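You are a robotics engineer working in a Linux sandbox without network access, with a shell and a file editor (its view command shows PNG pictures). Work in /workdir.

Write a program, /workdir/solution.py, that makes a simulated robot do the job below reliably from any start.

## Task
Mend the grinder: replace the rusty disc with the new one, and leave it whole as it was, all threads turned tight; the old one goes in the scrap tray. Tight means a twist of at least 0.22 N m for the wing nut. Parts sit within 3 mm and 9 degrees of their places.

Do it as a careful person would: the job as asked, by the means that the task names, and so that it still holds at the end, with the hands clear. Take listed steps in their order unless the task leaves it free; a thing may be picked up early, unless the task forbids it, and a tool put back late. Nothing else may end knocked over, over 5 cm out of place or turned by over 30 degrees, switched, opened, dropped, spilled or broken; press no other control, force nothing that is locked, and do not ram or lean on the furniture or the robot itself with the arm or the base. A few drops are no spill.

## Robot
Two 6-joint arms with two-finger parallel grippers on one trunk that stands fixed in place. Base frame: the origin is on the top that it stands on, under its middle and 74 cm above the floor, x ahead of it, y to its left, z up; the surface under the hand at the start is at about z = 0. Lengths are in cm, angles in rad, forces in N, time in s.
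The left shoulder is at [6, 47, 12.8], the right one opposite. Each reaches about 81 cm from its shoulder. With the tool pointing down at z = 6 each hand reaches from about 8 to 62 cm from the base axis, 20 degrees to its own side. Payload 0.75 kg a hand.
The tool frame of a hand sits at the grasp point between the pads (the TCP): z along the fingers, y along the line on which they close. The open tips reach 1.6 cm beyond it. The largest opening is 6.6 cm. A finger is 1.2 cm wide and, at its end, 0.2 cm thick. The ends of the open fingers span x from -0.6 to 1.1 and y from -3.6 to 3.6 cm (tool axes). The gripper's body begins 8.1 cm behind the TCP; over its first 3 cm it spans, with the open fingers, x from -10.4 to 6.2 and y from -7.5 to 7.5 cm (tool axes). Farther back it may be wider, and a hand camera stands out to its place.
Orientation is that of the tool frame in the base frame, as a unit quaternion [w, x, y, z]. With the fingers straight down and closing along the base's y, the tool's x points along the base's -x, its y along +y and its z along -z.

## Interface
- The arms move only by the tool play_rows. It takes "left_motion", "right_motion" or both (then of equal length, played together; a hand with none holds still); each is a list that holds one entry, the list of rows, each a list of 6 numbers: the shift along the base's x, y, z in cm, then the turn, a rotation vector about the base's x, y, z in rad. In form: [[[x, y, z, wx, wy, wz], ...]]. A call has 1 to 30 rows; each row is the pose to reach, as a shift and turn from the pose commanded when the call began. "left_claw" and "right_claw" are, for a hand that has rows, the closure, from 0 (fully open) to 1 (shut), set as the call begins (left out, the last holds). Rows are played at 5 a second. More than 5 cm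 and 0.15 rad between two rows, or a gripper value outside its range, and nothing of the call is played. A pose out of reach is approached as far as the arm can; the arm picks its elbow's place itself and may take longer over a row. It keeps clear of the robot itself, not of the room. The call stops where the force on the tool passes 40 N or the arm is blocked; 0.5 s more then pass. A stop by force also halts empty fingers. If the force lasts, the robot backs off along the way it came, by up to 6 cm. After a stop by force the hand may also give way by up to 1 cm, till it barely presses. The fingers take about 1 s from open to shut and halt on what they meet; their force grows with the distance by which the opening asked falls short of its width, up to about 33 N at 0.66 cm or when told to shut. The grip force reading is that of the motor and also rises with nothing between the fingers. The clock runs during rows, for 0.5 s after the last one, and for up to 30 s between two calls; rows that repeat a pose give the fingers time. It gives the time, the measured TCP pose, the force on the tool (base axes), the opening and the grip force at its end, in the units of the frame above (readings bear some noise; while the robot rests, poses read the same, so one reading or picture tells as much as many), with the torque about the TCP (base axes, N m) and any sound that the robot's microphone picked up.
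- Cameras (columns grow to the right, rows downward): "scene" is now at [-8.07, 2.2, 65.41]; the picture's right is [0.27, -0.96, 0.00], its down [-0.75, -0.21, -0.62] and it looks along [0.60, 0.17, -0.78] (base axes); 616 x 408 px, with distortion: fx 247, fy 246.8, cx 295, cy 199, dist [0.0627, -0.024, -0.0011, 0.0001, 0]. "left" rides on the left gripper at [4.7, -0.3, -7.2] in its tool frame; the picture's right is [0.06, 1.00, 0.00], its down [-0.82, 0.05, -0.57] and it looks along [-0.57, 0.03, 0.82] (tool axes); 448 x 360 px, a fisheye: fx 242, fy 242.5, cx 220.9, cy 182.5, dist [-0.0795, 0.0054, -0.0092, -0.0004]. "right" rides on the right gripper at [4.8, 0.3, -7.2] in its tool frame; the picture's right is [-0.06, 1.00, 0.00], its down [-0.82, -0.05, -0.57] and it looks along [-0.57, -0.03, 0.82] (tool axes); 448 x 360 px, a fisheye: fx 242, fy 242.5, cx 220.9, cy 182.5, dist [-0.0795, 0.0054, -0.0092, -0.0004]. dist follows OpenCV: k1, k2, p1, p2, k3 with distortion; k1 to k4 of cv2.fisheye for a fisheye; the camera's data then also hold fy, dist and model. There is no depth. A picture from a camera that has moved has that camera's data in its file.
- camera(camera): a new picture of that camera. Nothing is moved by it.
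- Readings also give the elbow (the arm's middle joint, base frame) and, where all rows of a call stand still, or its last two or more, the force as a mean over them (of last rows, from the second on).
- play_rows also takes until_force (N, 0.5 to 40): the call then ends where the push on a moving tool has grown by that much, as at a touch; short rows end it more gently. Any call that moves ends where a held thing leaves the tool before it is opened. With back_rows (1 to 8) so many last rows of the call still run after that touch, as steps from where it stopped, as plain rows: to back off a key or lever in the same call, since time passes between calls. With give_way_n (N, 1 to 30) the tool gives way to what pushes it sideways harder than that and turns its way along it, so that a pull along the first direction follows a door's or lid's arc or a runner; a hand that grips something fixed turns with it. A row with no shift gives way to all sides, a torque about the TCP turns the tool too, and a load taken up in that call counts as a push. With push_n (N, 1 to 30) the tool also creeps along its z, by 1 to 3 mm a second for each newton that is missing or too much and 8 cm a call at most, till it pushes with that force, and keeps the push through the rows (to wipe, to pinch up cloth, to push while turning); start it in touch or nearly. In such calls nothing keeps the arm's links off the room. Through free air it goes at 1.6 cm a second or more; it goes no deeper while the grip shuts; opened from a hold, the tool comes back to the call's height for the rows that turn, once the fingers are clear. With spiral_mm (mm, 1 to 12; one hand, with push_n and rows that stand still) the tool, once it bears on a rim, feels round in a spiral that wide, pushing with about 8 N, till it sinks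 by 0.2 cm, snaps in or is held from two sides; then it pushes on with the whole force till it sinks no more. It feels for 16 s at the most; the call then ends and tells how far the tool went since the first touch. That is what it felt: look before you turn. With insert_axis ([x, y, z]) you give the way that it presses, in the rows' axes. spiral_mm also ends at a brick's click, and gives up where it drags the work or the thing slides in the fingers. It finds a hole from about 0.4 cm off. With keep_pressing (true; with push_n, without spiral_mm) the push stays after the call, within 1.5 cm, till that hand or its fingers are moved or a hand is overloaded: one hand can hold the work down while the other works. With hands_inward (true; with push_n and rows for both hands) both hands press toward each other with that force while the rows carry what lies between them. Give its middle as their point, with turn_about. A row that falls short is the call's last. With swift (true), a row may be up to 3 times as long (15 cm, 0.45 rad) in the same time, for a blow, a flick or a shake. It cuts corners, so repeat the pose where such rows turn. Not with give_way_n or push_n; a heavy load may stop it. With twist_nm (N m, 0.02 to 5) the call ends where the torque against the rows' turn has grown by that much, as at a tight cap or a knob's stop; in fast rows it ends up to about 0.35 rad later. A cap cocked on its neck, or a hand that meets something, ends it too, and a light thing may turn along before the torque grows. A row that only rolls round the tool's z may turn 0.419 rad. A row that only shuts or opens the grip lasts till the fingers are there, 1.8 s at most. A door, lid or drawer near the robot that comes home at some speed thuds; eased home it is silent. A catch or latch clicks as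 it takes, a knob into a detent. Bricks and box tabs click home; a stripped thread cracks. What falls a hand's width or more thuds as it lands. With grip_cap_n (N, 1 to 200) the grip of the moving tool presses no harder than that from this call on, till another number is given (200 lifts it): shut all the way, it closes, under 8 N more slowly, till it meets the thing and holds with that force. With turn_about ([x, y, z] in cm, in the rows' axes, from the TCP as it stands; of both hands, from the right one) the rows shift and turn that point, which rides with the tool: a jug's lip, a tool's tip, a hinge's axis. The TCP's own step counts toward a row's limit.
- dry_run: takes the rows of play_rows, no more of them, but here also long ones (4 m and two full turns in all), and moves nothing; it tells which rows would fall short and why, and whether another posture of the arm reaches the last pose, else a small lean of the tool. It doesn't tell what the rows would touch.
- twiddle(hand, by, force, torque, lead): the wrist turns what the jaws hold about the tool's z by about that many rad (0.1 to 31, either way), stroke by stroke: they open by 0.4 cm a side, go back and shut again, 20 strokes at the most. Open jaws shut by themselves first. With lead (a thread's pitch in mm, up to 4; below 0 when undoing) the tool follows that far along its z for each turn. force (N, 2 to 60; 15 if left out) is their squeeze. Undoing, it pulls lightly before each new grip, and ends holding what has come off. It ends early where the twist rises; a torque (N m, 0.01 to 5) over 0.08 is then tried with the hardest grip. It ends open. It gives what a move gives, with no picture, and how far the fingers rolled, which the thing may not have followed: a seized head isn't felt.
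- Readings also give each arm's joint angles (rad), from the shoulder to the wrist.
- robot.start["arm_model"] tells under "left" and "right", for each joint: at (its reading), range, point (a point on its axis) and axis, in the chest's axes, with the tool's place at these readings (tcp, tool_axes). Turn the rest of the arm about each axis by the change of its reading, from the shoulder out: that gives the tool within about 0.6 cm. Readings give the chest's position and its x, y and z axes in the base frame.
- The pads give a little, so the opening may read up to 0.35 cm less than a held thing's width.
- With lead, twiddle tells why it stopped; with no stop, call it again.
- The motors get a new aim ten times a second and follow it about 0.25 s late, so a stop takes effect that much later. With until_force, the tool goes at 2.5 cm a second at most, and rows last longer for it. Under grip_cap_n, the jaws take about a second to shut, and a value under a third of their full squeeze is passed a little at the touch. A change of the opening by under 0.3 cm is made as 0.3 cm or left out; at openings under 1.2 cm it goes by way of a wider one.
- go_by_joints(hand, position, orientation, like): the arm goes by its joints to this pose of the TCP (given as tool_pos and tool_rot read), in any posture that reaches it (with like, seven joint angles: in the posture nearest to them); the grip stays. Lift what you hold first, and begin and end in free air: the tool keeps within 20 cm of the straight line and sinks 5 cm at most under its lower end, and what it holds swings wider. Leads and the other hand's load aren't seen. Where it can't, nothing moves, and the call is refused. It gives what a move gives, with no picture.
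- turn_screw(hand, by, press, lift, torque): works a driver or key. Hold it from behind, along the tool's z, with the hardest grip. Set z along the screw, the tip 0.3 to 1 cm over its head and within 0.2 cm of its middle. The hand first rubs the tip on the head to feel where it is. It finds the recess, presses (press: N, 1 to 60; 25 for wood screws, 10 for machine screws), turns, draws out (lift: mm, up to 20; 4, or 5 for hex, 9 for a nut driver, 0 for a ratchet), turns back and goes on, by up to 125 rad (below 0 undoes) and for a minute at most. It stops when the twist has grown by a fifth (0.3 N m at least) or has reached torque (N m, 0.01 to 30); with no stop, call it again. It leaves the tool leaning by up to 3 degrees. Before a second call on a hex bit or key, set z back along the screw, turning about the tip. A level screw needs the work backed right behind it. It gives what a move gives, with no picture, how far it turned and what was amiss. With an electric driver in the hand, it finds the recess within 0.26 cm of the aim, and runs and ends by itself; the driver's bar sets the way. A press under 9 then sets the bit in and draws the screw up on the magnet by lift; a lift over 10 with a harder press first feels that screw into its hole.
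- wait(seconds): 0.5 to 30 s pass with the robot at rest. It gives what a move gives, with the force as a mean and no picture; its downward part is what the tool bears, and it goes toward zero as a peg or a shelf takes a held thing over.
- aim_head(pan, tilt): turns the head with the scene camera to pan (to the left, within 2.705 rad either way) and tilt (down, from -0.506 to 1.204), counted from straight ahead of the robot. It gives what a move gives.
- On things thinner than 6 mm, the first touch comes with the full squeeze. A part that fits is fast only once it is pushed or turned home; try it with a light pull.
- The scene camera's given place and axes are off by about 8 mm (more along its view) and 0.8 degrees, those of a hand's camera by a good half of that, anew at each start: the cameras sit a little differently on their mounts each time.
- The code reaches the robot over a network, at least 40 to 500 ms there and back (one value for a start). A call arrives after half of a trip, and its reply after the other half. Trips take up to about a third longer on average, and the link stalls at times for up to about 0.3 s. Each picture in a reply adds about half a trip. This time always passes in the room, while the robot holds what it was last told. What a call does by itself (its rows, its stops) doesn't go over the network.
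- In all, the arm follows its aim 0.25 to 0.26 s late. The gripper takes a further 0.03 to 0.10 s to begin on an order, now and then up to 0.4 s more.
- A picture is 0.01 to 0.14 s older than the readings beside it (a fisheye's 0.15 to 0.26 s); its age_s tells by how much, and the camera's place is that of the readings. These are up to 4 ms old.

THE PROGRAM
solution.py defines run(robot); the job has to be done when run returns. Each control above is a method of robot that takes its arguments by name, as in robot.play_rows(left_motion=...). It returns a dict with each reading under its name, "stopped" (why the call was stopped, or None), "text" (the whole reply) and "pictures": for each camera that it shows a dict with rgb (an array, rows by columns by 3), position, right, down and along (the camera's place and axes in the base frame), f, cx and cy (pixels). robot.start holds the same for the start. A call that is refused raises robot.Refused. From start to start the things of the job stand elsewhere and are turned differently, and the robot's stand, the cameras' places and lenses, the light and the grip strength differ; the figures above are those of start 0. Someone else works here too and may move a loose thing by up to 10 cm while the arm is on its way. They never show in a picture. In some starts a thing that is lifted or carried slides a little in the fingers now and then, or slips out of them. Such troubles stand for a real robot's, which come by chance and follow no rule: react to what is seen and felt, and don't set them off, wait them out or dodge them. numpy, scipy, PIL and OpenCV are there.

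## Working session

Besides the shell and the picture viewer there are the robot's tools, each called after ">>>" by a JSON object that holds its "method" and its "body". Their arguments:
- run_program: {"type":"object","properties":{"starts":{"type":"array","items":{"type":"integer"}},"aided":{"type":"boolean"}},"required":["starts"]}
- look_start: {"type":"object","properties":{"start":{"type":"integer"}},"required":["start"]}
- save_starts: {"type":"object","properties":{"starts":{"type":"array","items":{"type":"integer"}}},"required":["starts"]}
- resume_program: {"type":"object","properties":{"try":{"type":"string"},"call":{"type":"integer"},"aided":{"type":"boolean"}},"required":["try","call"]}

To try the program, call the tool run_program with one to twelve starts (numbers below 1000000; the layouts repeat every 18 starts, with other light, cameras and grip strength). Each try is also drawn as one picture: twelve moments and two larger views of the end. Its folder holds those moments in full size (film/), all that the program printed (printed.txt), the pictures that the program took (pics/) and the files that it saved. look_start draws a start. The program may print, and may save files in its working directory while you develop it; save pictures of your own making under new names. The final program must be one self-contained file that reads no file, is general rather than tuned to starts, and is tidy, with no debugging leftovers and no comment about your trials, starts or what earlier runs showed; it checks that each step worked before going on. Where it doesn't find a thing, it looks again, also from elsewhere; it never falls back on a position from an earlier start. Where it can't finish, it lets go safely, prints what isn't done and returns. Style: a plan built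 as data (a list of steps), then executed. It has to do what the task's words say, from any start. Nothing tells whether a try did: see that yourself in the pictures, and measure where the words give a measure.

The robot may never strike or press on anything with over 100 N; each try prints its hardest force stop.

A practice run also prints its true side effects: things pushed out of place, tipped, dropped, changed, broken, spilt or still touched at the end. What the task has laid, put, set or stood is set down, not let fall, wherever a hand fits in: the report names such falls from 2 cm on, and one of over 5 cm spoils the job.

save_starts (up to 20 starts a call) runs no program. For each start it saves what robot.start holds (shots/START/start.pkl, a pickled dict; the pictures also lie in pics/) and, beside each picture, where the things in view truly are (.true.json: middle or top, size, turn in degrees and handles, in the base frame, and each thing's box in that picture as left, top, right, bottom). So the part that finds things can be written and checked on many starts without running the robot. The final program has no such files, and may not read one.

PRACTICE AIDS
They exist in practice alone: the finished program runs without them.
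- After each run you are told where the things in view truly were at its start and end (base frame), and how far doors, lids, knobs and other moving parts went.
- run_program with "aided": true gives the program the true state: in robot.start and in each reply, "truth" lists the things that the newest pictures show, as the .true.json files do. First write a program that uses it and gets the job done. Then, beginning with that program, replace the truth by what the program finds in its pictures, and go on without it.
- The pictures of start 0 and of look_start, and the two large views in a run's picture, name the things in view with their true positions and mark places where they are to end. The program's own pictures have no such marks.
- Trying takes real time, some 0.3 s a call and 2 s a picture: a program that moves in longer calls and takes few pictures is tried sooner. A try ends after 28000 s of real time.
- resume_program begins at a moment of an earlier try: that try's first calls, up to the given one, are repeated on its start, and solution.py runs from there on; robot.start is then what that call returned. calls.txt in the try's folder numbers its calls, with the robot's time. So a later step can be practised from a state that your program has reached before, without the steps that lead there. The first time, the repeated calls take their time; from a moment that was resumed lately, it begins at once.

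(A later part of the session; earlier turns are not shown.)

View /workdir/view/a.png

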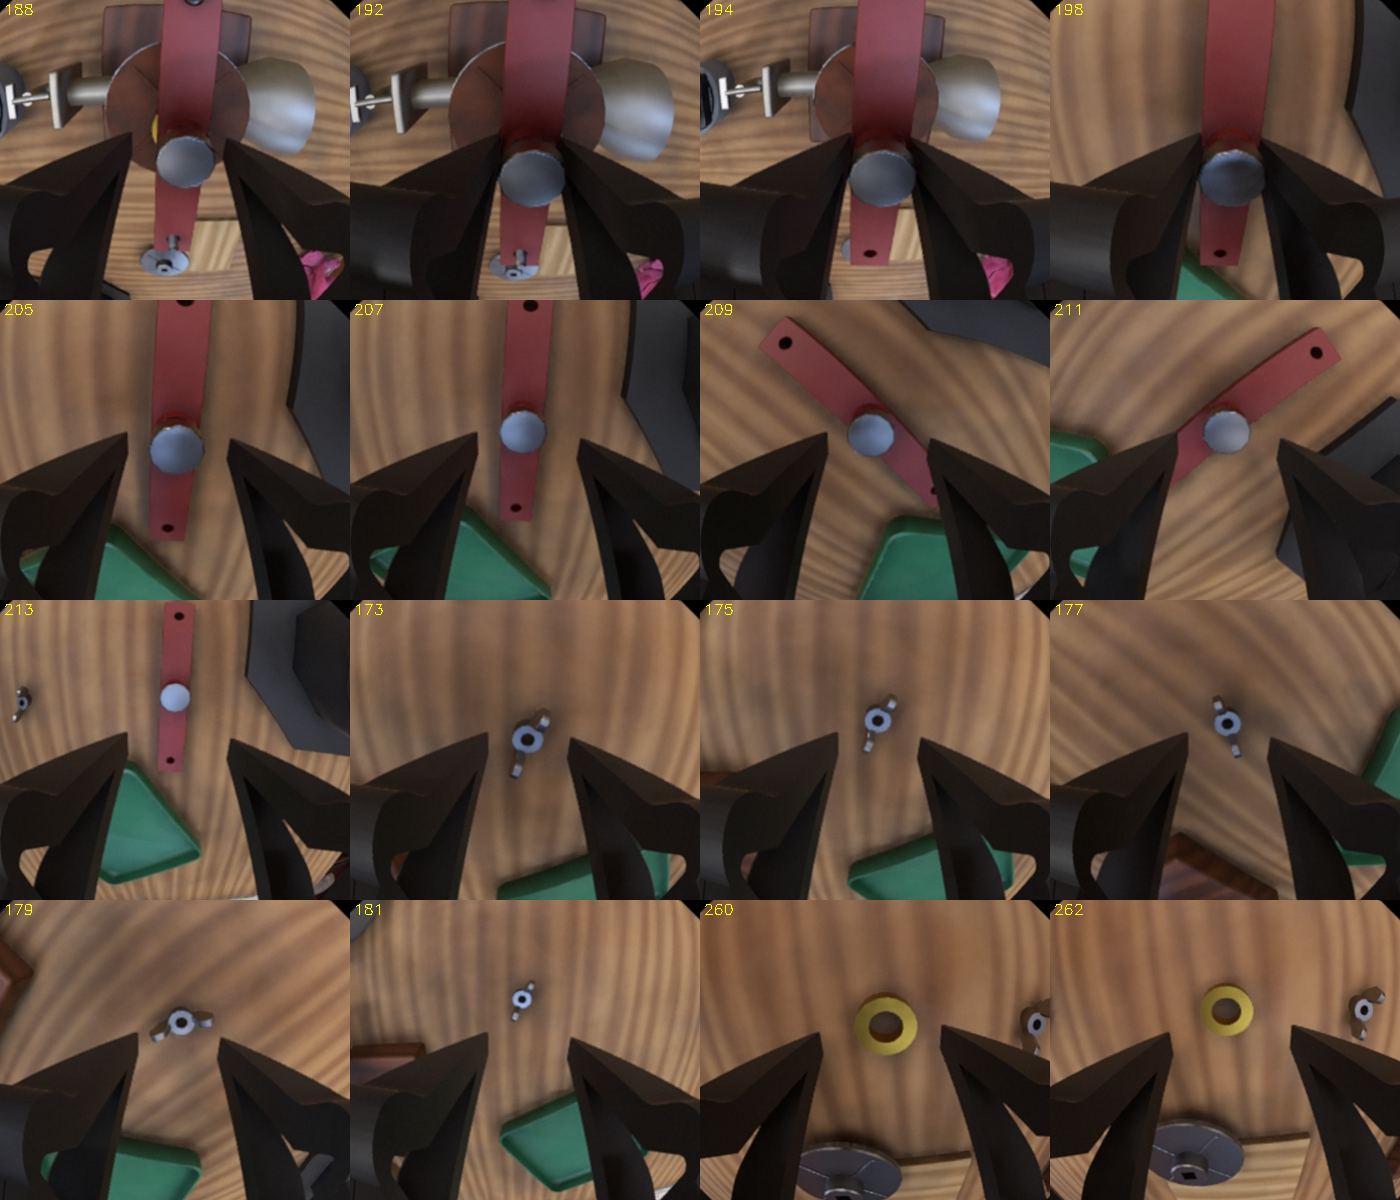

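```bash
cd /workdir && ls && wc -l src/* tools/* && cat src/a_geometry.py src/b_shapes.py src/b2_parts.py
```

```text
pics
runs
shots
solution.py
src
start0
tools
view
    96 src/a_geometry.py
    25 src/b2_parts.py
   105 src/b_shapes.py
   170 src/c_vision.py
   286 src/d_arm.py
    79 src/dev.py
    24 src/x1.py
    47 src/x2.py
    12 src/x3.py
    84 src/x4.py
    13 src/x_base.py
    27 tools/ba.py
    25 tools/ba0.py
     4 tools/build.sh
    32 tools/common.py
   682 tools/core.py
    17 tools/evs.py
    47 tools/geo.py
     4 tools/lg.sh
    25 tools/model.py
    18 tools/mont.py
    10 tools/t1.py
    13 tools/t2.py
    40 tools/t3.py
    48 tools/t4.py
    25 tools/t5.py
    12 tools/t6.py
    19 tools/t7.py
    19 tools/t8.py
    14 tools/t9.py
   157 tools/track.py
    10 tools/zoom.py
  2189 total
import math

import cv2
import numpy as np
from scipy.spatial.transform import Rotation

PI = math.pi


# ---------------------------------------------------------------- rigid motions (cm, rad)

def rot(vector):
    return Rotation.from_rotvec(vector).as_matrix()


def rotvec(R):
    return Rotation.from_matrix(R).as_rotvec()


def pose(p=(0, 0, 0), R=np.eye(3)):
    T = np.eye(4)
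    T[:3, :3], T[:3, 3] = R, p
    return T


def spin(angle):
    return pose(R=rot([0, 0, angle]))


def up(height):
    return pose((0, 0, height))


def inv(T):
    return pose(-T[:3, :3].T @ T[:3, 3], T[:3, :3].T)


def apply(T, points):
    return np.asarray(points, float) @ T[:3, :3].T + T[:3, 3]


def unit(v):
    return v / (np.linalg.norm(v, axis=-1, keepdims=True) + 1e-12)


def orthonormal(axes):
    u, _, v = np.linalg.svd(np.array(axes, float).T)
    return u @ v


def moved(T, step):
    """T shifted and turned by a 6-vector along its own axes."""
    return T @ pose(step[:3], rot(step[3:]))


def step_between(A, B):
    D = inv(A) @ B
    return np.r_[D[:3, 3], rotvec(D[:3, :3])]


def gap(A, B):
    """Shift and turn from A to B along the base's axes."""
    return np.r_[B[:3, 3] - A[:3, 3], rotvec(B[:3, :3] @ A[:3, :3].T)]


def shifted(T, step):
    return pose(T[:3, 3] + step[:3], rot(step[3:]) @ T[:3, :3])


def carry(T):
    """Takes a small step along a frame's axes to the same step along its parent's axes."""
    R, (x, y, z) = T[:3, :3], T[:3, 3]
    return np.block([[R, np.array([[0, -z, y], [z, 0, -x], [-y, x, 0]]) @ R], [np.zeros((3, 3)), R]])


def spread(*sigmas):
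    return np.diag(np.square(sigmas))


def heading(T):
    return math.atan2(-T[0, 1], T[1, 1])


def lean(T):
    return math.acos(np.clip(T[2, 2], -1, 1))


def wrap(angle, period=2 * PI):
    return (angle + period / 2) % period - period / 2


def norm(v):
    return float(np.linalg.norm(v))


DOWN = pose(R=np.diag([-1.0, 1.0, -1.0]))


# ---------------------------------------------------------------- shapes of the parts

def ring(radius, z, sides=24, y=0.0, phase=0.0):
    a = np.arange(sides) * 2 * PI / sides + phase
    return np.c_[radius * np.cos(a), y + radius * np.sin(a), np.full(sides, float(z))]


def rod(radius, z0, z1, sides=24, y=0.0, top=None, phase=0.0):
    return ring(radius, z0, sides, y, phase), ring(top or radius, z1, sides, y, phase)


def level_rod(radius, x0, x1, z, top=None):
    return tuple(p[:, [2, 0, 1]] for p in rod(radius, x0, x1, 32, z, top))


def block(x0, x1, y0, y1, z0, z1):
    return tuple(np.array([[x0, y0, z], [x1, y0, z], [x1, y1, z], [x0, y1, z]], float) for z in (z0, z1))


class Shape:
    """A body made of convex prisms, with lines marked on its faces; covers only hide things."""

    def __init__(self, solids=(), marks=(), covers=()):
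        self.solids, self.marks, self.covers = list(solids), list(marks), list(covers)
        self.hulls, ends, faces = [], [], []
        for k, (a, b) in enumerate(self.solids + self.covers):
            a1, b1 = np.roll(a, -1, 0), np.roll(b, -1, 0)
            corners = np.vstack([a, b])
            middle = corners.mean(0)
            sides = unit(np.cross(b1 - a, b - a1))
            sides *= np.sign(np.sum(sides * (a - middle), 1))[:, None]
            cap = unit(np.cross(a, a1).sum(0))
            cap *= np.sign(cap @ (a.mean(0) - middle))
            normals = np.vstack([sides, cap, -cap])
            reach = np.linalg.norm(corners - middle, axis=1).max()
            self.hulls.append((normals, (corners @ normals.T).max(0), middle, reach))
            if k < len(self.solids):
                caps = np.tile(cap, (len(a), 1))
                ends += [np.stack(e, 1) for e in ((a, a1), (b, b1), (a1, b1))]
                faces += [np.stack([sides, f], 1) for f in (caps, -caps, np.roll(sides, -1, 0))]
        creases = [np.sum(f[:, 0] * f[:, 1], 1) < 0.75 for f in faces]
        for line, normal in self.marks:
            count = len(line) if len(line) > 2 else 1
            ends.append(np.stack([line, np.roll(line, -1, 0)], 1)[:count])
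            faces.append(np.tile(np.asarray(normal, float), (count, 2, 1)))
            creases.append(np.ones(count, bool))
        if ends:
            self.ends, self.faces, self.creases = map(np.concatenate, (ends, faces, creases))

    @staticmethod
    def joined(members, hiding=()):
        def at(prisms, T):
            return [(apply(T, a), apply(T, b)) for a, b in prisms]
        return Shape([p for s, T in members for p in at(s.solids, T)],
                     [(apply(T, line), T[:3, :3] @ n) for s, T in members for line, n in s.marks],
                     [p for s, T in members for p in at(s.covers, T)]
                     + [p for s, T in hiding for p in at(s.solids + s.covers, T)])

    def hides(self, eye, points, margin=-0.02):
        hidden = np.zeros(len(points), bool)
        sight = eye - points
        for normals, offsets, middle, reach in self.hulls:
            t = np.clip(np.sum((middle - points) * sight, 1) / np.sum(sight * sight, 1), 0, 1)
            near = np.linalg.norm(points + sight * t[:, None] - middle, axis=1) < reach + 2 * abs(margin)
            k = np.flatnonzero(near & ~hidden)
            if len(k):
                rate = sight[k] @ normals.T
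                rate[np.abs(rate) < 1e-9] = 1e-9
                t = (offsets + margin - points[k] @ normals.T) / rate
                enter, leave = np.where(rate < 0, t, 0).max(1), np.where(rate > 0, t, 1).min(1)
                hidden[k[np.maximum(enter, 0) < np.minimum(leave, 1)]] = True
        return hidden

    def outline(self, eye, spacing):
        """Evenly spaced points and tangents on the edges that show from eye."""
        sight = eye - self.ends.mean(1)
        facing = np.einsum("eij,ej->ei", self.faces, sight) > 0
        shown = (facing[:, 0] != facing[:, 1]) | (facing[:, 0] & self.creases)
        start, run, sight = self.ends[shown, 0], np.diff(self.ends[shown], axis=1)[:, 0], sight[shown]
        length = np.linalg.norm(np.cross(run, sight), axis=1) / np.sum(sight * sight, 1) / spacing
        total = np.cumsum(length)
        at = np.arange(0.5, length.sum())
        k = np.searchsorted(total, at)
        points = start[k] + run[k] * (1 - (total[k] - at) / length[k])[:, None]
        clear = ~self.hides(eye, points)
        return points[clear], unit(run[k])[clear]


def fingers(opening):
    """The two fingers in the tool frame; their free edges are the marks."""
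    marks, covers = [], []
    for side in (1, -1):
        def at(*points):
            return np.array([[x, side * (opening / 2 + y), z] for x, y, z in points])
        for line in (((0.62, 0, TIP), (0.03, 0, TIP)),
                     ((0.857, 0.271, 1.4), (1.543, 1.747, -2.0)),
                     ((-0.240, 0.023, 1.4), (-1.549, 0.388, -2.2))):
            marks.append((at(*line), (0, 0, -1)))
        tip = at((0.78, 0.03, TIP), (0.78, 0.15, TIP), (-0.13, 0.15, TIP), (-0.13, 0.03, TIP))
        root = at((2.15, 0.7, -5.4), (2.15, 3.15, -5.4), (-2.65, 3.15, -5.4), (-2.65, 0.78, -5.4))
        covers.append((tip, root))
        covers.append(tuple(at((2.3, 1.0, z), (2.3, 6, z), (0, 6, z), (0, 1.0, z)) for z in (-3.3, -6)))
    return Shape(marks=marks), Shape(covers=covers)


TIP = 1.6                       # the fingertips lie this far beyond the TCP
EDGE = 0.035                    # brightness step that counts as half an edge
STUD_Y, STUD_TOP = 6.2, 17.2    # in the grinder's frame: z up its shaft, y along the yoke, x to the hopper
UPWARD = (0, 0, 1)


def wing(side):
    profile = np.array([(0.55, 0.15), (1.0, 0.25), (1.65, 1.0), (1.8, 1.5),
                        (1.6, 1.95), (1.25, 2.0), (0.85, 1.5), (0.55, 0.9)])
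    return tuple(np.c_[np.full(len(profile), x), profile * [side, 1]] for x in (-0.19, 0.19))


FRAME = Shape([block(-6.96, 6.91, -7.96, 7.96, 0, 3.07), rod(2.36, 3.07, 11.36), rod(4.17, 11.36, 12.2, 32),
               block(-0.87, 0.87, -7.05, 7.05, 10.75, 11.62),
               rod(0.75, 11.62, 15.3, 16, STUD_Y), rod(0.75, 11.62, 15.3, 16, -STUD_Y),
               rod(0.3, 15.3, STUD_TOP, 12, STUD_Y), rod(0.3, 15.3, STUD_TOP, 12, -STUD_Y),
               level_rod(1.18, -8.68, 0, 6.95), block(-9.33, -8.68, -2.3, 2.3, 3.85, 9.64),
               block(-15.4, -14.47, -1.68, 1.68, 7.24, 7.79),
               level_rod(1.27, 2.1, 7.4, 7.59, 4.06), level_rod(4.06, 7.4, 9.75, 7.59, 4.17)])
DISC = Shape([rod(4.2, 0, 0.5, 32), rod(1.34, 0.5, 2.0)])
COLLAR = Shape([rod(1.345, 0, 1.0)])
YOKE = Shape([block(-1.1, 1.1, -7.4, 7.4, 0, 1.0), rod(0.97, 1.0, 1.65), rod(1.045, 2.17, 3.0)])
NUT = Shape([rod(0.7, 0, 0.92, 16), wing(1), wing(-1)], [(ring(0.33, 0.92, 12), UPWARD)])
```

```bash
cd /workdir && cat src/c_vision.py
```

```text
# ---------------------------------------------------------------- fitting shapes to pictures

class View:
    """A picture with its lens; T is where the camera is taken to be."""

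    def __init__(self, picture):
        self.rgb = np.asarray(picture["rgb"])
        self.T = pose(picture["position"], orthonormal([picture[k] for k in ("right", "down", "along")]))
        self.focal = np.array([picture["f"], picture.get("fy", picture["f"])])
        self.centre = np.array([picture["cx"], picture["cy"]])
        self.dist = np.array(picture["dist"], float)
        self.fisheye = picture["model"] == "fisheye"
        height, width = self.rgb.shape[:2]
        self.size = np.array([width, height])
        self.pixels = np.stack(np.meshgrid(np.arange(width), np.arange(height)), -1)
        self.valid = np.zeros((height, width), bool)
        self.valid[2:-2, 2:-2] = True
        if self.fisheye:
            self.valid &= np.linalg.norm((self.pixels - self.centre) / self.focal, axis=2) < 0.93
        image = self.rgb.astype(np.float32)
        self.image = cv2.GaussianBlur(image * float(0.6 / np.percentile(image[self.valid], 85)), (0, 0), 0.6)
        self.hiding = []
        self._edge_maps = None

    def project(self, X):
        k = self.dist
        if self.fisheye:
            r = np.hypot(X[..., 0], X[..., 1]) + 1e-12
            t = np.arctan2(r, X[..., 2])
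            s = np.minimum(t * t, 1.7)
            m = X[..., :2] * (t * (1 + s * (k[0] + s * (k[1] + s * (k[2] + s * k[3])))) / r)[..., None]
        else:
            x, y = X[..., 0] / X[..., 2], X[..., 1] / X[..., 2]
            r2 = x * x + y * y
            s = np.minimum(r2, 2.5)
            g = 1 + s * (k[0] + s * (k[1] + s * k[4]))
            m = np.stack([x * g + 2 * k[2] * x * y + k[3] * (r2 + 2 * x * x),
                          y * g + 2 * k[3] * x * y + k[2] * (r2 + 2 * y * y)], -1)
        return m * self.focal + self.centre

    def index(self, uv):
        i = np.clip(np.round(uv), 0, self.size - 1).astype(int)
        return i[..., 1], i[..., 0]

    def shows(self, X):
        """Which points (camera frame) lie in the picture, unhidden."""
        shown = self.valid[self.index(self.project(X))] & (X[:, 2] > 0.3 * np.linalg.norm(X, axis=1))
        for shape, T in self.hiding:
            back = inv(T)
            shown[shown] = ~shape.hides(back[:3, 3], apply(back, X[shown]), 0.1)
        return shown

    def outline(self, shape, T, spacing):
        """Points of the shape's visible edges, their pixels and their normals in the picture."""
        points, tangents = shape.outline(inv(T)[:3, 3], spacing)
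        X = apply(T, points)
        uv = self.project(X)
        along = unit(self.project(X + 0.01 * tangents @ T[:3, :3].T) - uv)
        shown = self.shows(X)
        return points[shown], uv[shown], (along[:, ::-1] * [1, -1])[shown]

    def edges_across(self, uv, normals, reach):
        """Offsets and strengths of the four clearest edges along each normal."""
        offsets = np.arange(-reach - 1, reach + 1.01, 0.5)
        profile = 0
        for side in (-1.2, 0, 1.2):
            at = uv + side * normals[:, ::-1] * [1, -1]
            grid = (at[:, None] + normals[:, None] * offsets[:, None]).astype(np.float32)
            profile = profile + cv2.remap(self.image, grid, None, cv2.INTER_CUBIC,
                                          borderMode=cv2.BORDER_REPLICATE) / 3
        slope = np.linalg.norm(profile[:, 2:] - profile[:, :-2], axis=2)
        a, b, c = slope[:, :-2], slope[:, 1:-1], slope[:, 2:]
        peaks = np.where((b >= a) & (b > c), b, 0)
        where = offsets[2:-2] + 0.25 * (a - c) / np.minimum(a - 2 * b + c, -1e-6)
        best = np.argsort(-peaks, 1)[:, :4]
        power = np.take_along_axis(peaks, best, 1) ** 2
        return np.where(power > 0, np.take_along_axis(where, best, 1), 0), power / (power + EDGE ** 2)

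    def edge_maps(self):
        """Edge strength for each of twelve directions, coarsely and finely blurred."""
        if self._edge_maps is None:
            gx, gy = (cv2.Sobel(self.image, cv2.CV_32F, *d) / 8 for d in ((1, 0), (0, 1)))
            xx, xy, yy = (gx * gx).sum(2), (gx * gy).sum(2), (gy * gy).sum(2)
            power = xx + yy + 1e-9
            maps = []
            for a in np.arange(12) * PI / 12:
                c, s = math.cos(a), math.sin(a)
                share = (c * c * xx + 2 * c * s * xy + s * s * yy) / power
                maps.append((share ** 4 * power / (power + EDGE ** 2) * self.valid).astype(np.float32))
            self._edge_maps = [np.stack([cv2.GaussianBlur(cv2.dilate(m, disk(grow)), (0, 0), blur) for m in maps])
                               for grow, blur in ((5, 2.5), (3, 1.2))]
        return self._edge_maps


def disk(size):
    return cv2.getStructuringElement(cv2.MORPH_ELLIPSE, (size, size))


class Fit:
    """A pose in the camera frame, its covariance, and the share of the outline found in the picture."""

    def __init__(self, T, cov, score=0.0, count=0, strain=0.0):
        self.T, self.cov, self.score, self.count, self.strain = T, cov, score, count, strain

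    def merit(self):
        return self.score * self.count / (self.count + 15) - 0.003 * self.strain


def edge_rates(view, T, points, normals):
    X = apply(T, points)
    uv = view.project(X)
    g = np.stack([np.sum((view.project(X + 0.01 * T[:3, k]) - uv) * normals, 1) * 100 for k in range(3)], 1)
    return np.c_[g, np.cross(points, g)]


def refine(view, shape, T, guess, cov, spacing=0.01, reaches=(5, 3, 2)):
    """Draws the shape's outline from T onto the nearest edges, held to the guess by cov."""
    stiffness = np.linalg.inv(cov)
    for reach in reaches:
        points, uv, normals = view.outline(shape, T, spacing)
        if len(points) < 12:
            return Fit(T, cov)
        offsets, strength = view.edges_across(uv, normals, reach)
        J, pull, step = edge_rates(view, T, points, normals), step_between(guess, T), np.zeros(6)
        for width in np.geomspace(max(reach / 2, 0.7), max(reach / 6, 0.5), 6):
            w = strength * np.exp(-0.5 * ((offsets - (J @ step)[:, None]) / width) ** 2)
            total = w.sum(1) + 1e-9
            weight = total / (total + 0.25) / (1 + width * width)
            H = J.T @ (J * weight[:, None]) + stiffness
            step = np.linalg.solve(H, J.T @ (weight * (w * offsets).sum(1) / total) - stiffness @ pull)
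        T = moved(T, step)
    found = (strength * np.exp(-0.5 * ((offsets - (J @ step)[:, None]) / 0.7) ** 2)).max(1)
    pull = step_between(guess, T)
    return Fit(T, np.linalg.inv(H), found.mean(), len(points), pull @ stiffness @ pull)


def search(view, shape, guess, cov, spacing=0.01, tries=2500, finalists=4):
    """The best pose of the shape within cov of the guess, by a random search and refinement."""
    points, _, normals = view.outline(shape, guess, spacing)
    if len(points) < 12:
        return Fit(guess, cov)
    rng = np.random.default_rng(0)
    pick = rng.permutation(len(points))[:200]
    points, normals = points[pick], normals[pick]
    bins = np.round(np.arctan2(normals[:, 1], normals[:, 0]) / PI * 12).astype(int) % 12
    root = np.linalg.cholesky(cov)
    J = edge_rates(view, guess, points, normals) @ root
    metric = J.T @ J / len(points)

    def scores(Z, maps):
        steps = Z @ root.T
        X = apply(guess, points @ rot(steps[:, 3:]).transpose(0, 2, 1) + steps[:, None, :3])
        return maps[(bins, *view.index(view.project(X)))].mean(1) - 0.002 * np.sum(Z * Z, 1)

    coarse, fine = view.edge_maps()
    Z = rng.normal(size=(tries, 6))
    Z = np.vstack([np.zeros(6), Z[np.argsort(-scores(Z, coarse))[:31]]])
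    for maps, pixels in ((coarse, 5), (coarse, 3), (coarse, 2.5), (fine, 2), (fine, 1.5), (fine, 1)):
        jitter = np.linalg.cholesky(np.linalg.inv(6 * metric / pixels ** 2 + 4 * np.eye(6)))
        brood = Z[:, None] + rng.normal(size=(len(Z), 20, 6)) @ jitter.T
        brood[:, 0] = Z
        score = scores(brood.reshape(-1, 6), maps).reshape(len(Z), -1)
        Z = brood[np.arange(len(Z)), score.argmax(1)]
    chosen = []
    for z in Z[np.argsort(-score.max(1))]:
        if len(chosen) < finalists and all((z - y) @ metric @ (z - y) > 1 for y in chosen):
            chosen.append(z)
    return max((refine(view, shape, moved(guess, root @ z), guess, cov, spacing) for z in chosen), key=Fit.merit)
```

```bash
cd /workdir && cat src/d_arm.py
```

```text
# ---------------------------------------------------------------- the arms and their calibration

class Trouble(Exception):
    """A step did not work."""


class Belief:
    """Kalman filter over what the readings leave out, and over the grinder's pose.

    Each arm has six joint offsets, the sag of two joints, its camera's place on the mount and a
    small local error that is forgotten as the arm moves on."""

    ARM = [0.012] * 3 + [0.045] * 3 + [1e-4] * 2 + [0.45, 0.45, 0.9] + [0.008] * 3 + [0.06] * 3 + [0.002] * 3
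    GRINDER = [1.5, 1.5, 0.1, 0.002, 0.002, 0.06]

    def __init__(self):
        self.P = spread(*self.ARM, *self.ARM, *self.GRINDER)
        self.x = np.zeros(len(self.P))
        self.rough = pose()

    def grinder(self, x=None):
        return moved(self.rough, (self.x if x is None else x)[-6:])

    def predict(self, model):
        """A pose that depends on the state, its derivative and its covariance."""
        T = model(self.x)
        J = np.stack([step_between(T, model(self.x + e)) * 1e6 for e in np.eye(len(self.x)) * 1e-6], 1)
        return T, J, J @ self.P @ J.T

    def update(self, model, fit):
        """Takes in a measured pose unless it contradicts what is known."""
        noise = 2 * fit.cov
        start = self.x.copy()
        for _ in range(2):
            T, J, cov = self.predict(model)
            surprise = step_between(T, fit.T) + J @ (self.x - start)
            weight = np.linalg.inv(cov + noise)
            if surprise @ weight @ surprise > 60:
                self.x = start
                return False
            gain = self.P @ J.T @ weight
            self.x = start + gain @ surprise
        self.P -= gain @ (cov + noise) @ gain.T
        return True

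    def unsettle(self, shift):
        """The grinder stands loose: it may have been nudged by about so many cm."""
        self.P[-6:, -6:] += spread(shift, shift, 0, 0, 0, shift / 8)

    def forget(self, first, share):
        local = slice(first + 14, first + 20)
        self.x[local] *= share
        self.P[local] *= share
        self.P[:, local] *= share
        self.P[local, local] += (1 - share * share) * spread(*self.ARM[14:])


class Arm:
    """One arm. Poses are true ones: the readings corrected by the belief."""

    JOINTS = [0, 1, 3, 4, 5, 6]
    PLAY = np.array([0.002, 0.011, 0.008, 0.003, 0.003, 0.003])     # rad that friction holds each joint back

    def __init__(self, link, belief, side):
        self.link, self.belief, self.side = link, belief, side
        self.sign = 1 if side == "left" else -1
        self.first = 0 if side == "left" else len(Belief.ARM)
        model, chest = link.last["arm_model"][side], np.array(link.last["chest position"])
        self.zero, self.limits, axes, points = (np.array(model[k], float)[self.JOINTS]
                                                for k in ("at", "range", "axis", "point"))
        self.axes, self.points = unit(axes), points + chest
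        self.rest = pose(model["tcp"] + chest, orthonormal(model["tool_axes"]))
        self.mount = inv(self.read_pose()) @ View(link.last["pictures"][side]).T
        self.told = self.solve(pose(self.read_pose()[:3, 3] + [0, 0, 0.7], DOWN[:3, :3]), self.joints(), true=False)
        self.droop, self.play_width = self.told - self.posed(), self.PLAY.copy()
        self.seen_at = self.joints()

    def reading(self, name):
        return self.link.last[f"{self.side}_{name}"]

    def joints(self):
        return np.array(self.reading("joint angles"))[self.JOINTS]

    def read_pose(self):
        w, x, y, z = self.reading("tool_rot")
        return pose(self.reading("tool_pos"), Rotation.from_quat([x, y, z, w]).as_matrix())

    def force(self):
        return np.array(self.link.last.get(f"{self.side}_mean force", self.reading("contact_force")))

    def chain(self, q):
        """The tool's pose and Jacobian at these joint angles."""
        T, axes, points = pose(), [], []
        for axis, point, R in zip(self.axes, self.points, rot(self.axes * (q - self.zero)[:, None])):
            axes.append(T[:3, :3] @ axis)
            points.append(apply(T, point))
            T = T @ pose(point - R @ point, R)
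        T = T @ self.rest
        return T, np.vstack([np.cross(axes, T[:3, 3] - points).T, np.transpose(axes)])

    def correction(self, q, x):
        """Takes the pose read at joint angles q to the true one."""
        x = x[self.first:]
        read, J = self.chain(q)
        true = self.chain(q + x[:6] - np.r_[0, x[6:8] * J[2, 1:3], 0, 0, 0])[0]
        return shifted(true, x[14:20]) @ inv(read)

    def tool(self):
        return self.correction(self.joints(), self.belief.x) @ self.read_pose()

    def camera_mount(self, x=None):
        return moved(self.mount, (self.belief.x if x is None else x)[self.first + 8:self.first + 14])

    def solve(self, T, q, true=True):
        """Joint angles near q for a true (or a read) pose."""
        q = q.copy()
        for _ in range(40):
            now, J = self.chain(q)
            miss = gap(self.correction(q, self.belief.x) @ now if true else now, T)
            if norm(miss * [1, 1, 1, 30, 30, 30]) < 0.003:
                return q
            change = np.linalg.solve(J.T @ J + 1e-4 * np.eye(6), J.T @ miss)
            q += change / max(1, np.abs(change).max() / 0.3)
        return None

    def posture(self, goal, roll=None):
        """Joint angles for a true pose, with the wrist's roll near the given one; None if out of reach."""
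        q = self.joints()
        roll = q[5] if roll is None else roll
        q[5] -= step_between(self.tool(), pose(R=goal[:3, :3]))[5] * self.sign
        q = self.solve(goal, q)
        if q is None:
            return None
        q[5] = roll + wrap(q[5] - roll)
        if abs(q[5]) > PI:
            q[5] = wrap(q[5])
        return q if self.allows(q) else None

    def allows(self, q):
        return q is not None and np.all((q > self.limits[:, 0] + 0.03) & (q < self.limits[:, 1] - 0.03))

    def spare_shoulder(self, q, shoulder):
        """The same place with the sticky shoulder left where it is, at the cost of a slight lean."""
        J, q = self.chain(q)[1][:3], q.copy()
        q[2:5] -= np.linalg.solve(J[:, 2:5], J[:, 1]) * (shoulder - q[1])
        q[1] = shoulder
        return q

    def posed(self):
        """The joint angles that give the pose read."""
        return self.solve(self.read_pose(), self.joints(), true=False)

    def play(self, path, claw=None, **options):
        """Commands one set of joint angles after the other, and keeps track of the command."""
        if claw is not None:
            options[f"{self.side}_claw"] = float(np.clip(claw, 0, 1))
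        origin, before = self.chain(self.told)[0], self.posed()
        options[f"{self.side}_motion"] = [[gap(origin, self.chain(q)[0]).tolist() for q in path]]
        reply = self.link.call("play_rows", **options)
        if "now the measured one" in reply["text"] or "out of reach" in reply["text"]:
            self.told = self.posed()
        elif reply["stopped"]:
            way = path[-1] - self.told
            self.told = self.told + way * np.clip((self.posed() - before) @ way / (way @ way + 1e-9), 0, 1)
        else:
            self.told = path[-1].copy()
        return reply

    def glide(self, goal, speed=2.5, roll=None, free=True, **options):
        """One straight move, with the command led ahead by the joints' friction.

        A goal beyond what the tool touches makes it press; in free air the miss refines the lead."""
        end = self.posture(goal, roll)
        if end is None:
            raise Trouble(f"the {self.side} hand cannot reach {np.round(goal[:3, 3], 1)}")
        start, read = self.posed(), self.read_pose()
        if abs(end[1] - start[1]) < 0.005:
            end = self.spare_shoulder(end, start[1])
        shift = self.chain(end)[0][:3, 3] - read[:3, 3]
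        count = math.ceil(max(norm(shift) / speed, norm((end - start)[[0, 3, 4, 5]]) / 0.1, 1))
        last, path = start, []
        for t in np.arange(1, count + 1) / count:
            between = start + (end - start) * t
            q = self.solve(pose(read[:3, 3] + shift * t, self.chain(between)[0][:3, :3]), between, true=False)
            q = q if self.allows(q) else between
            way, last = np.sign(q - last) * (np.abs(q - last) * count > 0.0012), q
            path.append(q + self.droop + way * self.play_width)
        path = [(self.told + path[0]) / 2] * (norm(path[0] - self.told) > 0.06) + path
        path += [path[-1]] * 2 + [end + self.droop] * 2
        for first in range(-(-len(path) % 30), len(path), 30):
            reply = self.play(path[max(first, 0):first + 30], **options)
            if reply["stopped"]:
                return reply
        if free:
            miss = np.clip(end - self.posed(), -0.02, 0.02)
            if np.abs(end - start).max() > 0.06:
                self.droop += miss
            else:
                self.droop += 0.4 * miss
                self.play_width = np.clip(self.play_width + 0.3 * way * miss, 0.6 * self.PLAY, 1.6 * self.PLAY)
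        return reply

    def move(self, goal, within=None, speed=2.5, roll=None, **options):
        """Goes to a true pose through free air, and corrects until it lies within so many cm."""
        for _ in range(1 if within is None else 9):
            if self.glide(goal, speed, roll, **options)["stopped"]:
                raise Trouble(f"the {self.side} arm was stopped: {self.link.last['stopped']}")
            if within is None or self.off(goal) < within:
                break

    def off(self, goal):
        return norm(gap(self.tool(), goal) * [1, 1, 0.8, 6, 6, 6])

    def bear(self, depth, rows=3):
        """Sets the command so far below (or above) the place where the arm bears on nothing."""
        q = self.posed()
        aim = q + self.droop + np.linalg.solve(self.chain(q)[1], [0, 0, -depth, 0, 0, 0])
        return self.play([*np.linspace(self.told, aim, rows + 1)[1:], aim, aim])

    def roll(self, angle, step=0.3, **options):
        """Turns the wrist alone, anticlockwise from above."""
        count = math.ceil(abs(angle) / step)
        return self.play(np.linspace(self.told, self.told + np.r_[np.zeros(5), self.sign * angle], count + 1)[1:], **options)

    def grip(self, opening, cap=200, rows=1):
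        """Opens the jaws to so many cm, or shuts them with a capped force; gives the opening."""
        self.play([self.told] * rows, claw=1 - opening / FULL_OPENING, grip_cap_n=cap)
        return self.reading("opening")

    def look(self):
        """A new picture from the hand's camera, whose place as a function of the state is view.place."""
        view = View(self.link.call("camera", camera=self.side)["pictures"][self.side])
        return self.adopt(view)

    def adopt(self, view):
        q, read = self.joints(), view.T @ inv(self.mount)
        self.belief.forget(self.first, math.exp(-norm((q - self.seen_at) * [4, 4, 4, 2, 2, 0.5]) - 0.03))
        self.seen_at = q
        view.place = lambda x: self.correction(q, x) @ read @ self.camera_mount(x)
        view.T = view.place(self.belief.x)
        view.finger_marks, covers = fingers(max(self.reading("opening"), 0))
        view.hiding = [(covers, inv(self.camera_mount()))]
        return view

    def check_mount(self, view):
        """Finds the camera's place on the hand from the empty fingers in its picture."""
        def model(x):
            return inv(self.camera_mount(x))
        guess, _, cov = self.belief.predict(model)
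        covers, view.hiding = view.hiding[0][0], []
        fit = search(view, view.finger_marks, guess, 2 * cov + spread(*[0.05] * 3, *[0.004] * 3))
        fit.cov = fit.cov + spread(*[0.02] * 3, *[0.002] * 3)
        done = fit.score > 0.45 and self.belief.update(model, fit)
        view.T, view.hiding = view.place(self.belief.x), [(covers, model(self.belief.x))]
        return done

    def check_place(self, view, grinder):
        """Finds the camera's place from the grinder in its picture."""
        def model(x):
            return inv(view.place(x)) @ self.belief.grinder(x)
        guess, _, cov = self.belief.predict(model)
        fit = search(view, grinder, guess, 3 * cov, 0.012)
        done = fit.score > 0.38 and fit.count > 100 and self.belief.update(model, fit)
        view.T = view.place(self.belief.x)
        return done


FULL_OPENING = 6.6


class Link:
    """The robot, with its newest readings."""

    def __init__(self, robot):
        self.robot, self.last = robot, robot.start

    def call(self, name, **arguments):
        try:
            reply = getattr(self.robot, name)(**arguments)
        except self.robot.Refused as refusal:
            raise Trouble(f"{name} was refused: {refusal}") from refusal
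        if "time_s" in reply:
            self.last = reply
        return reply
```

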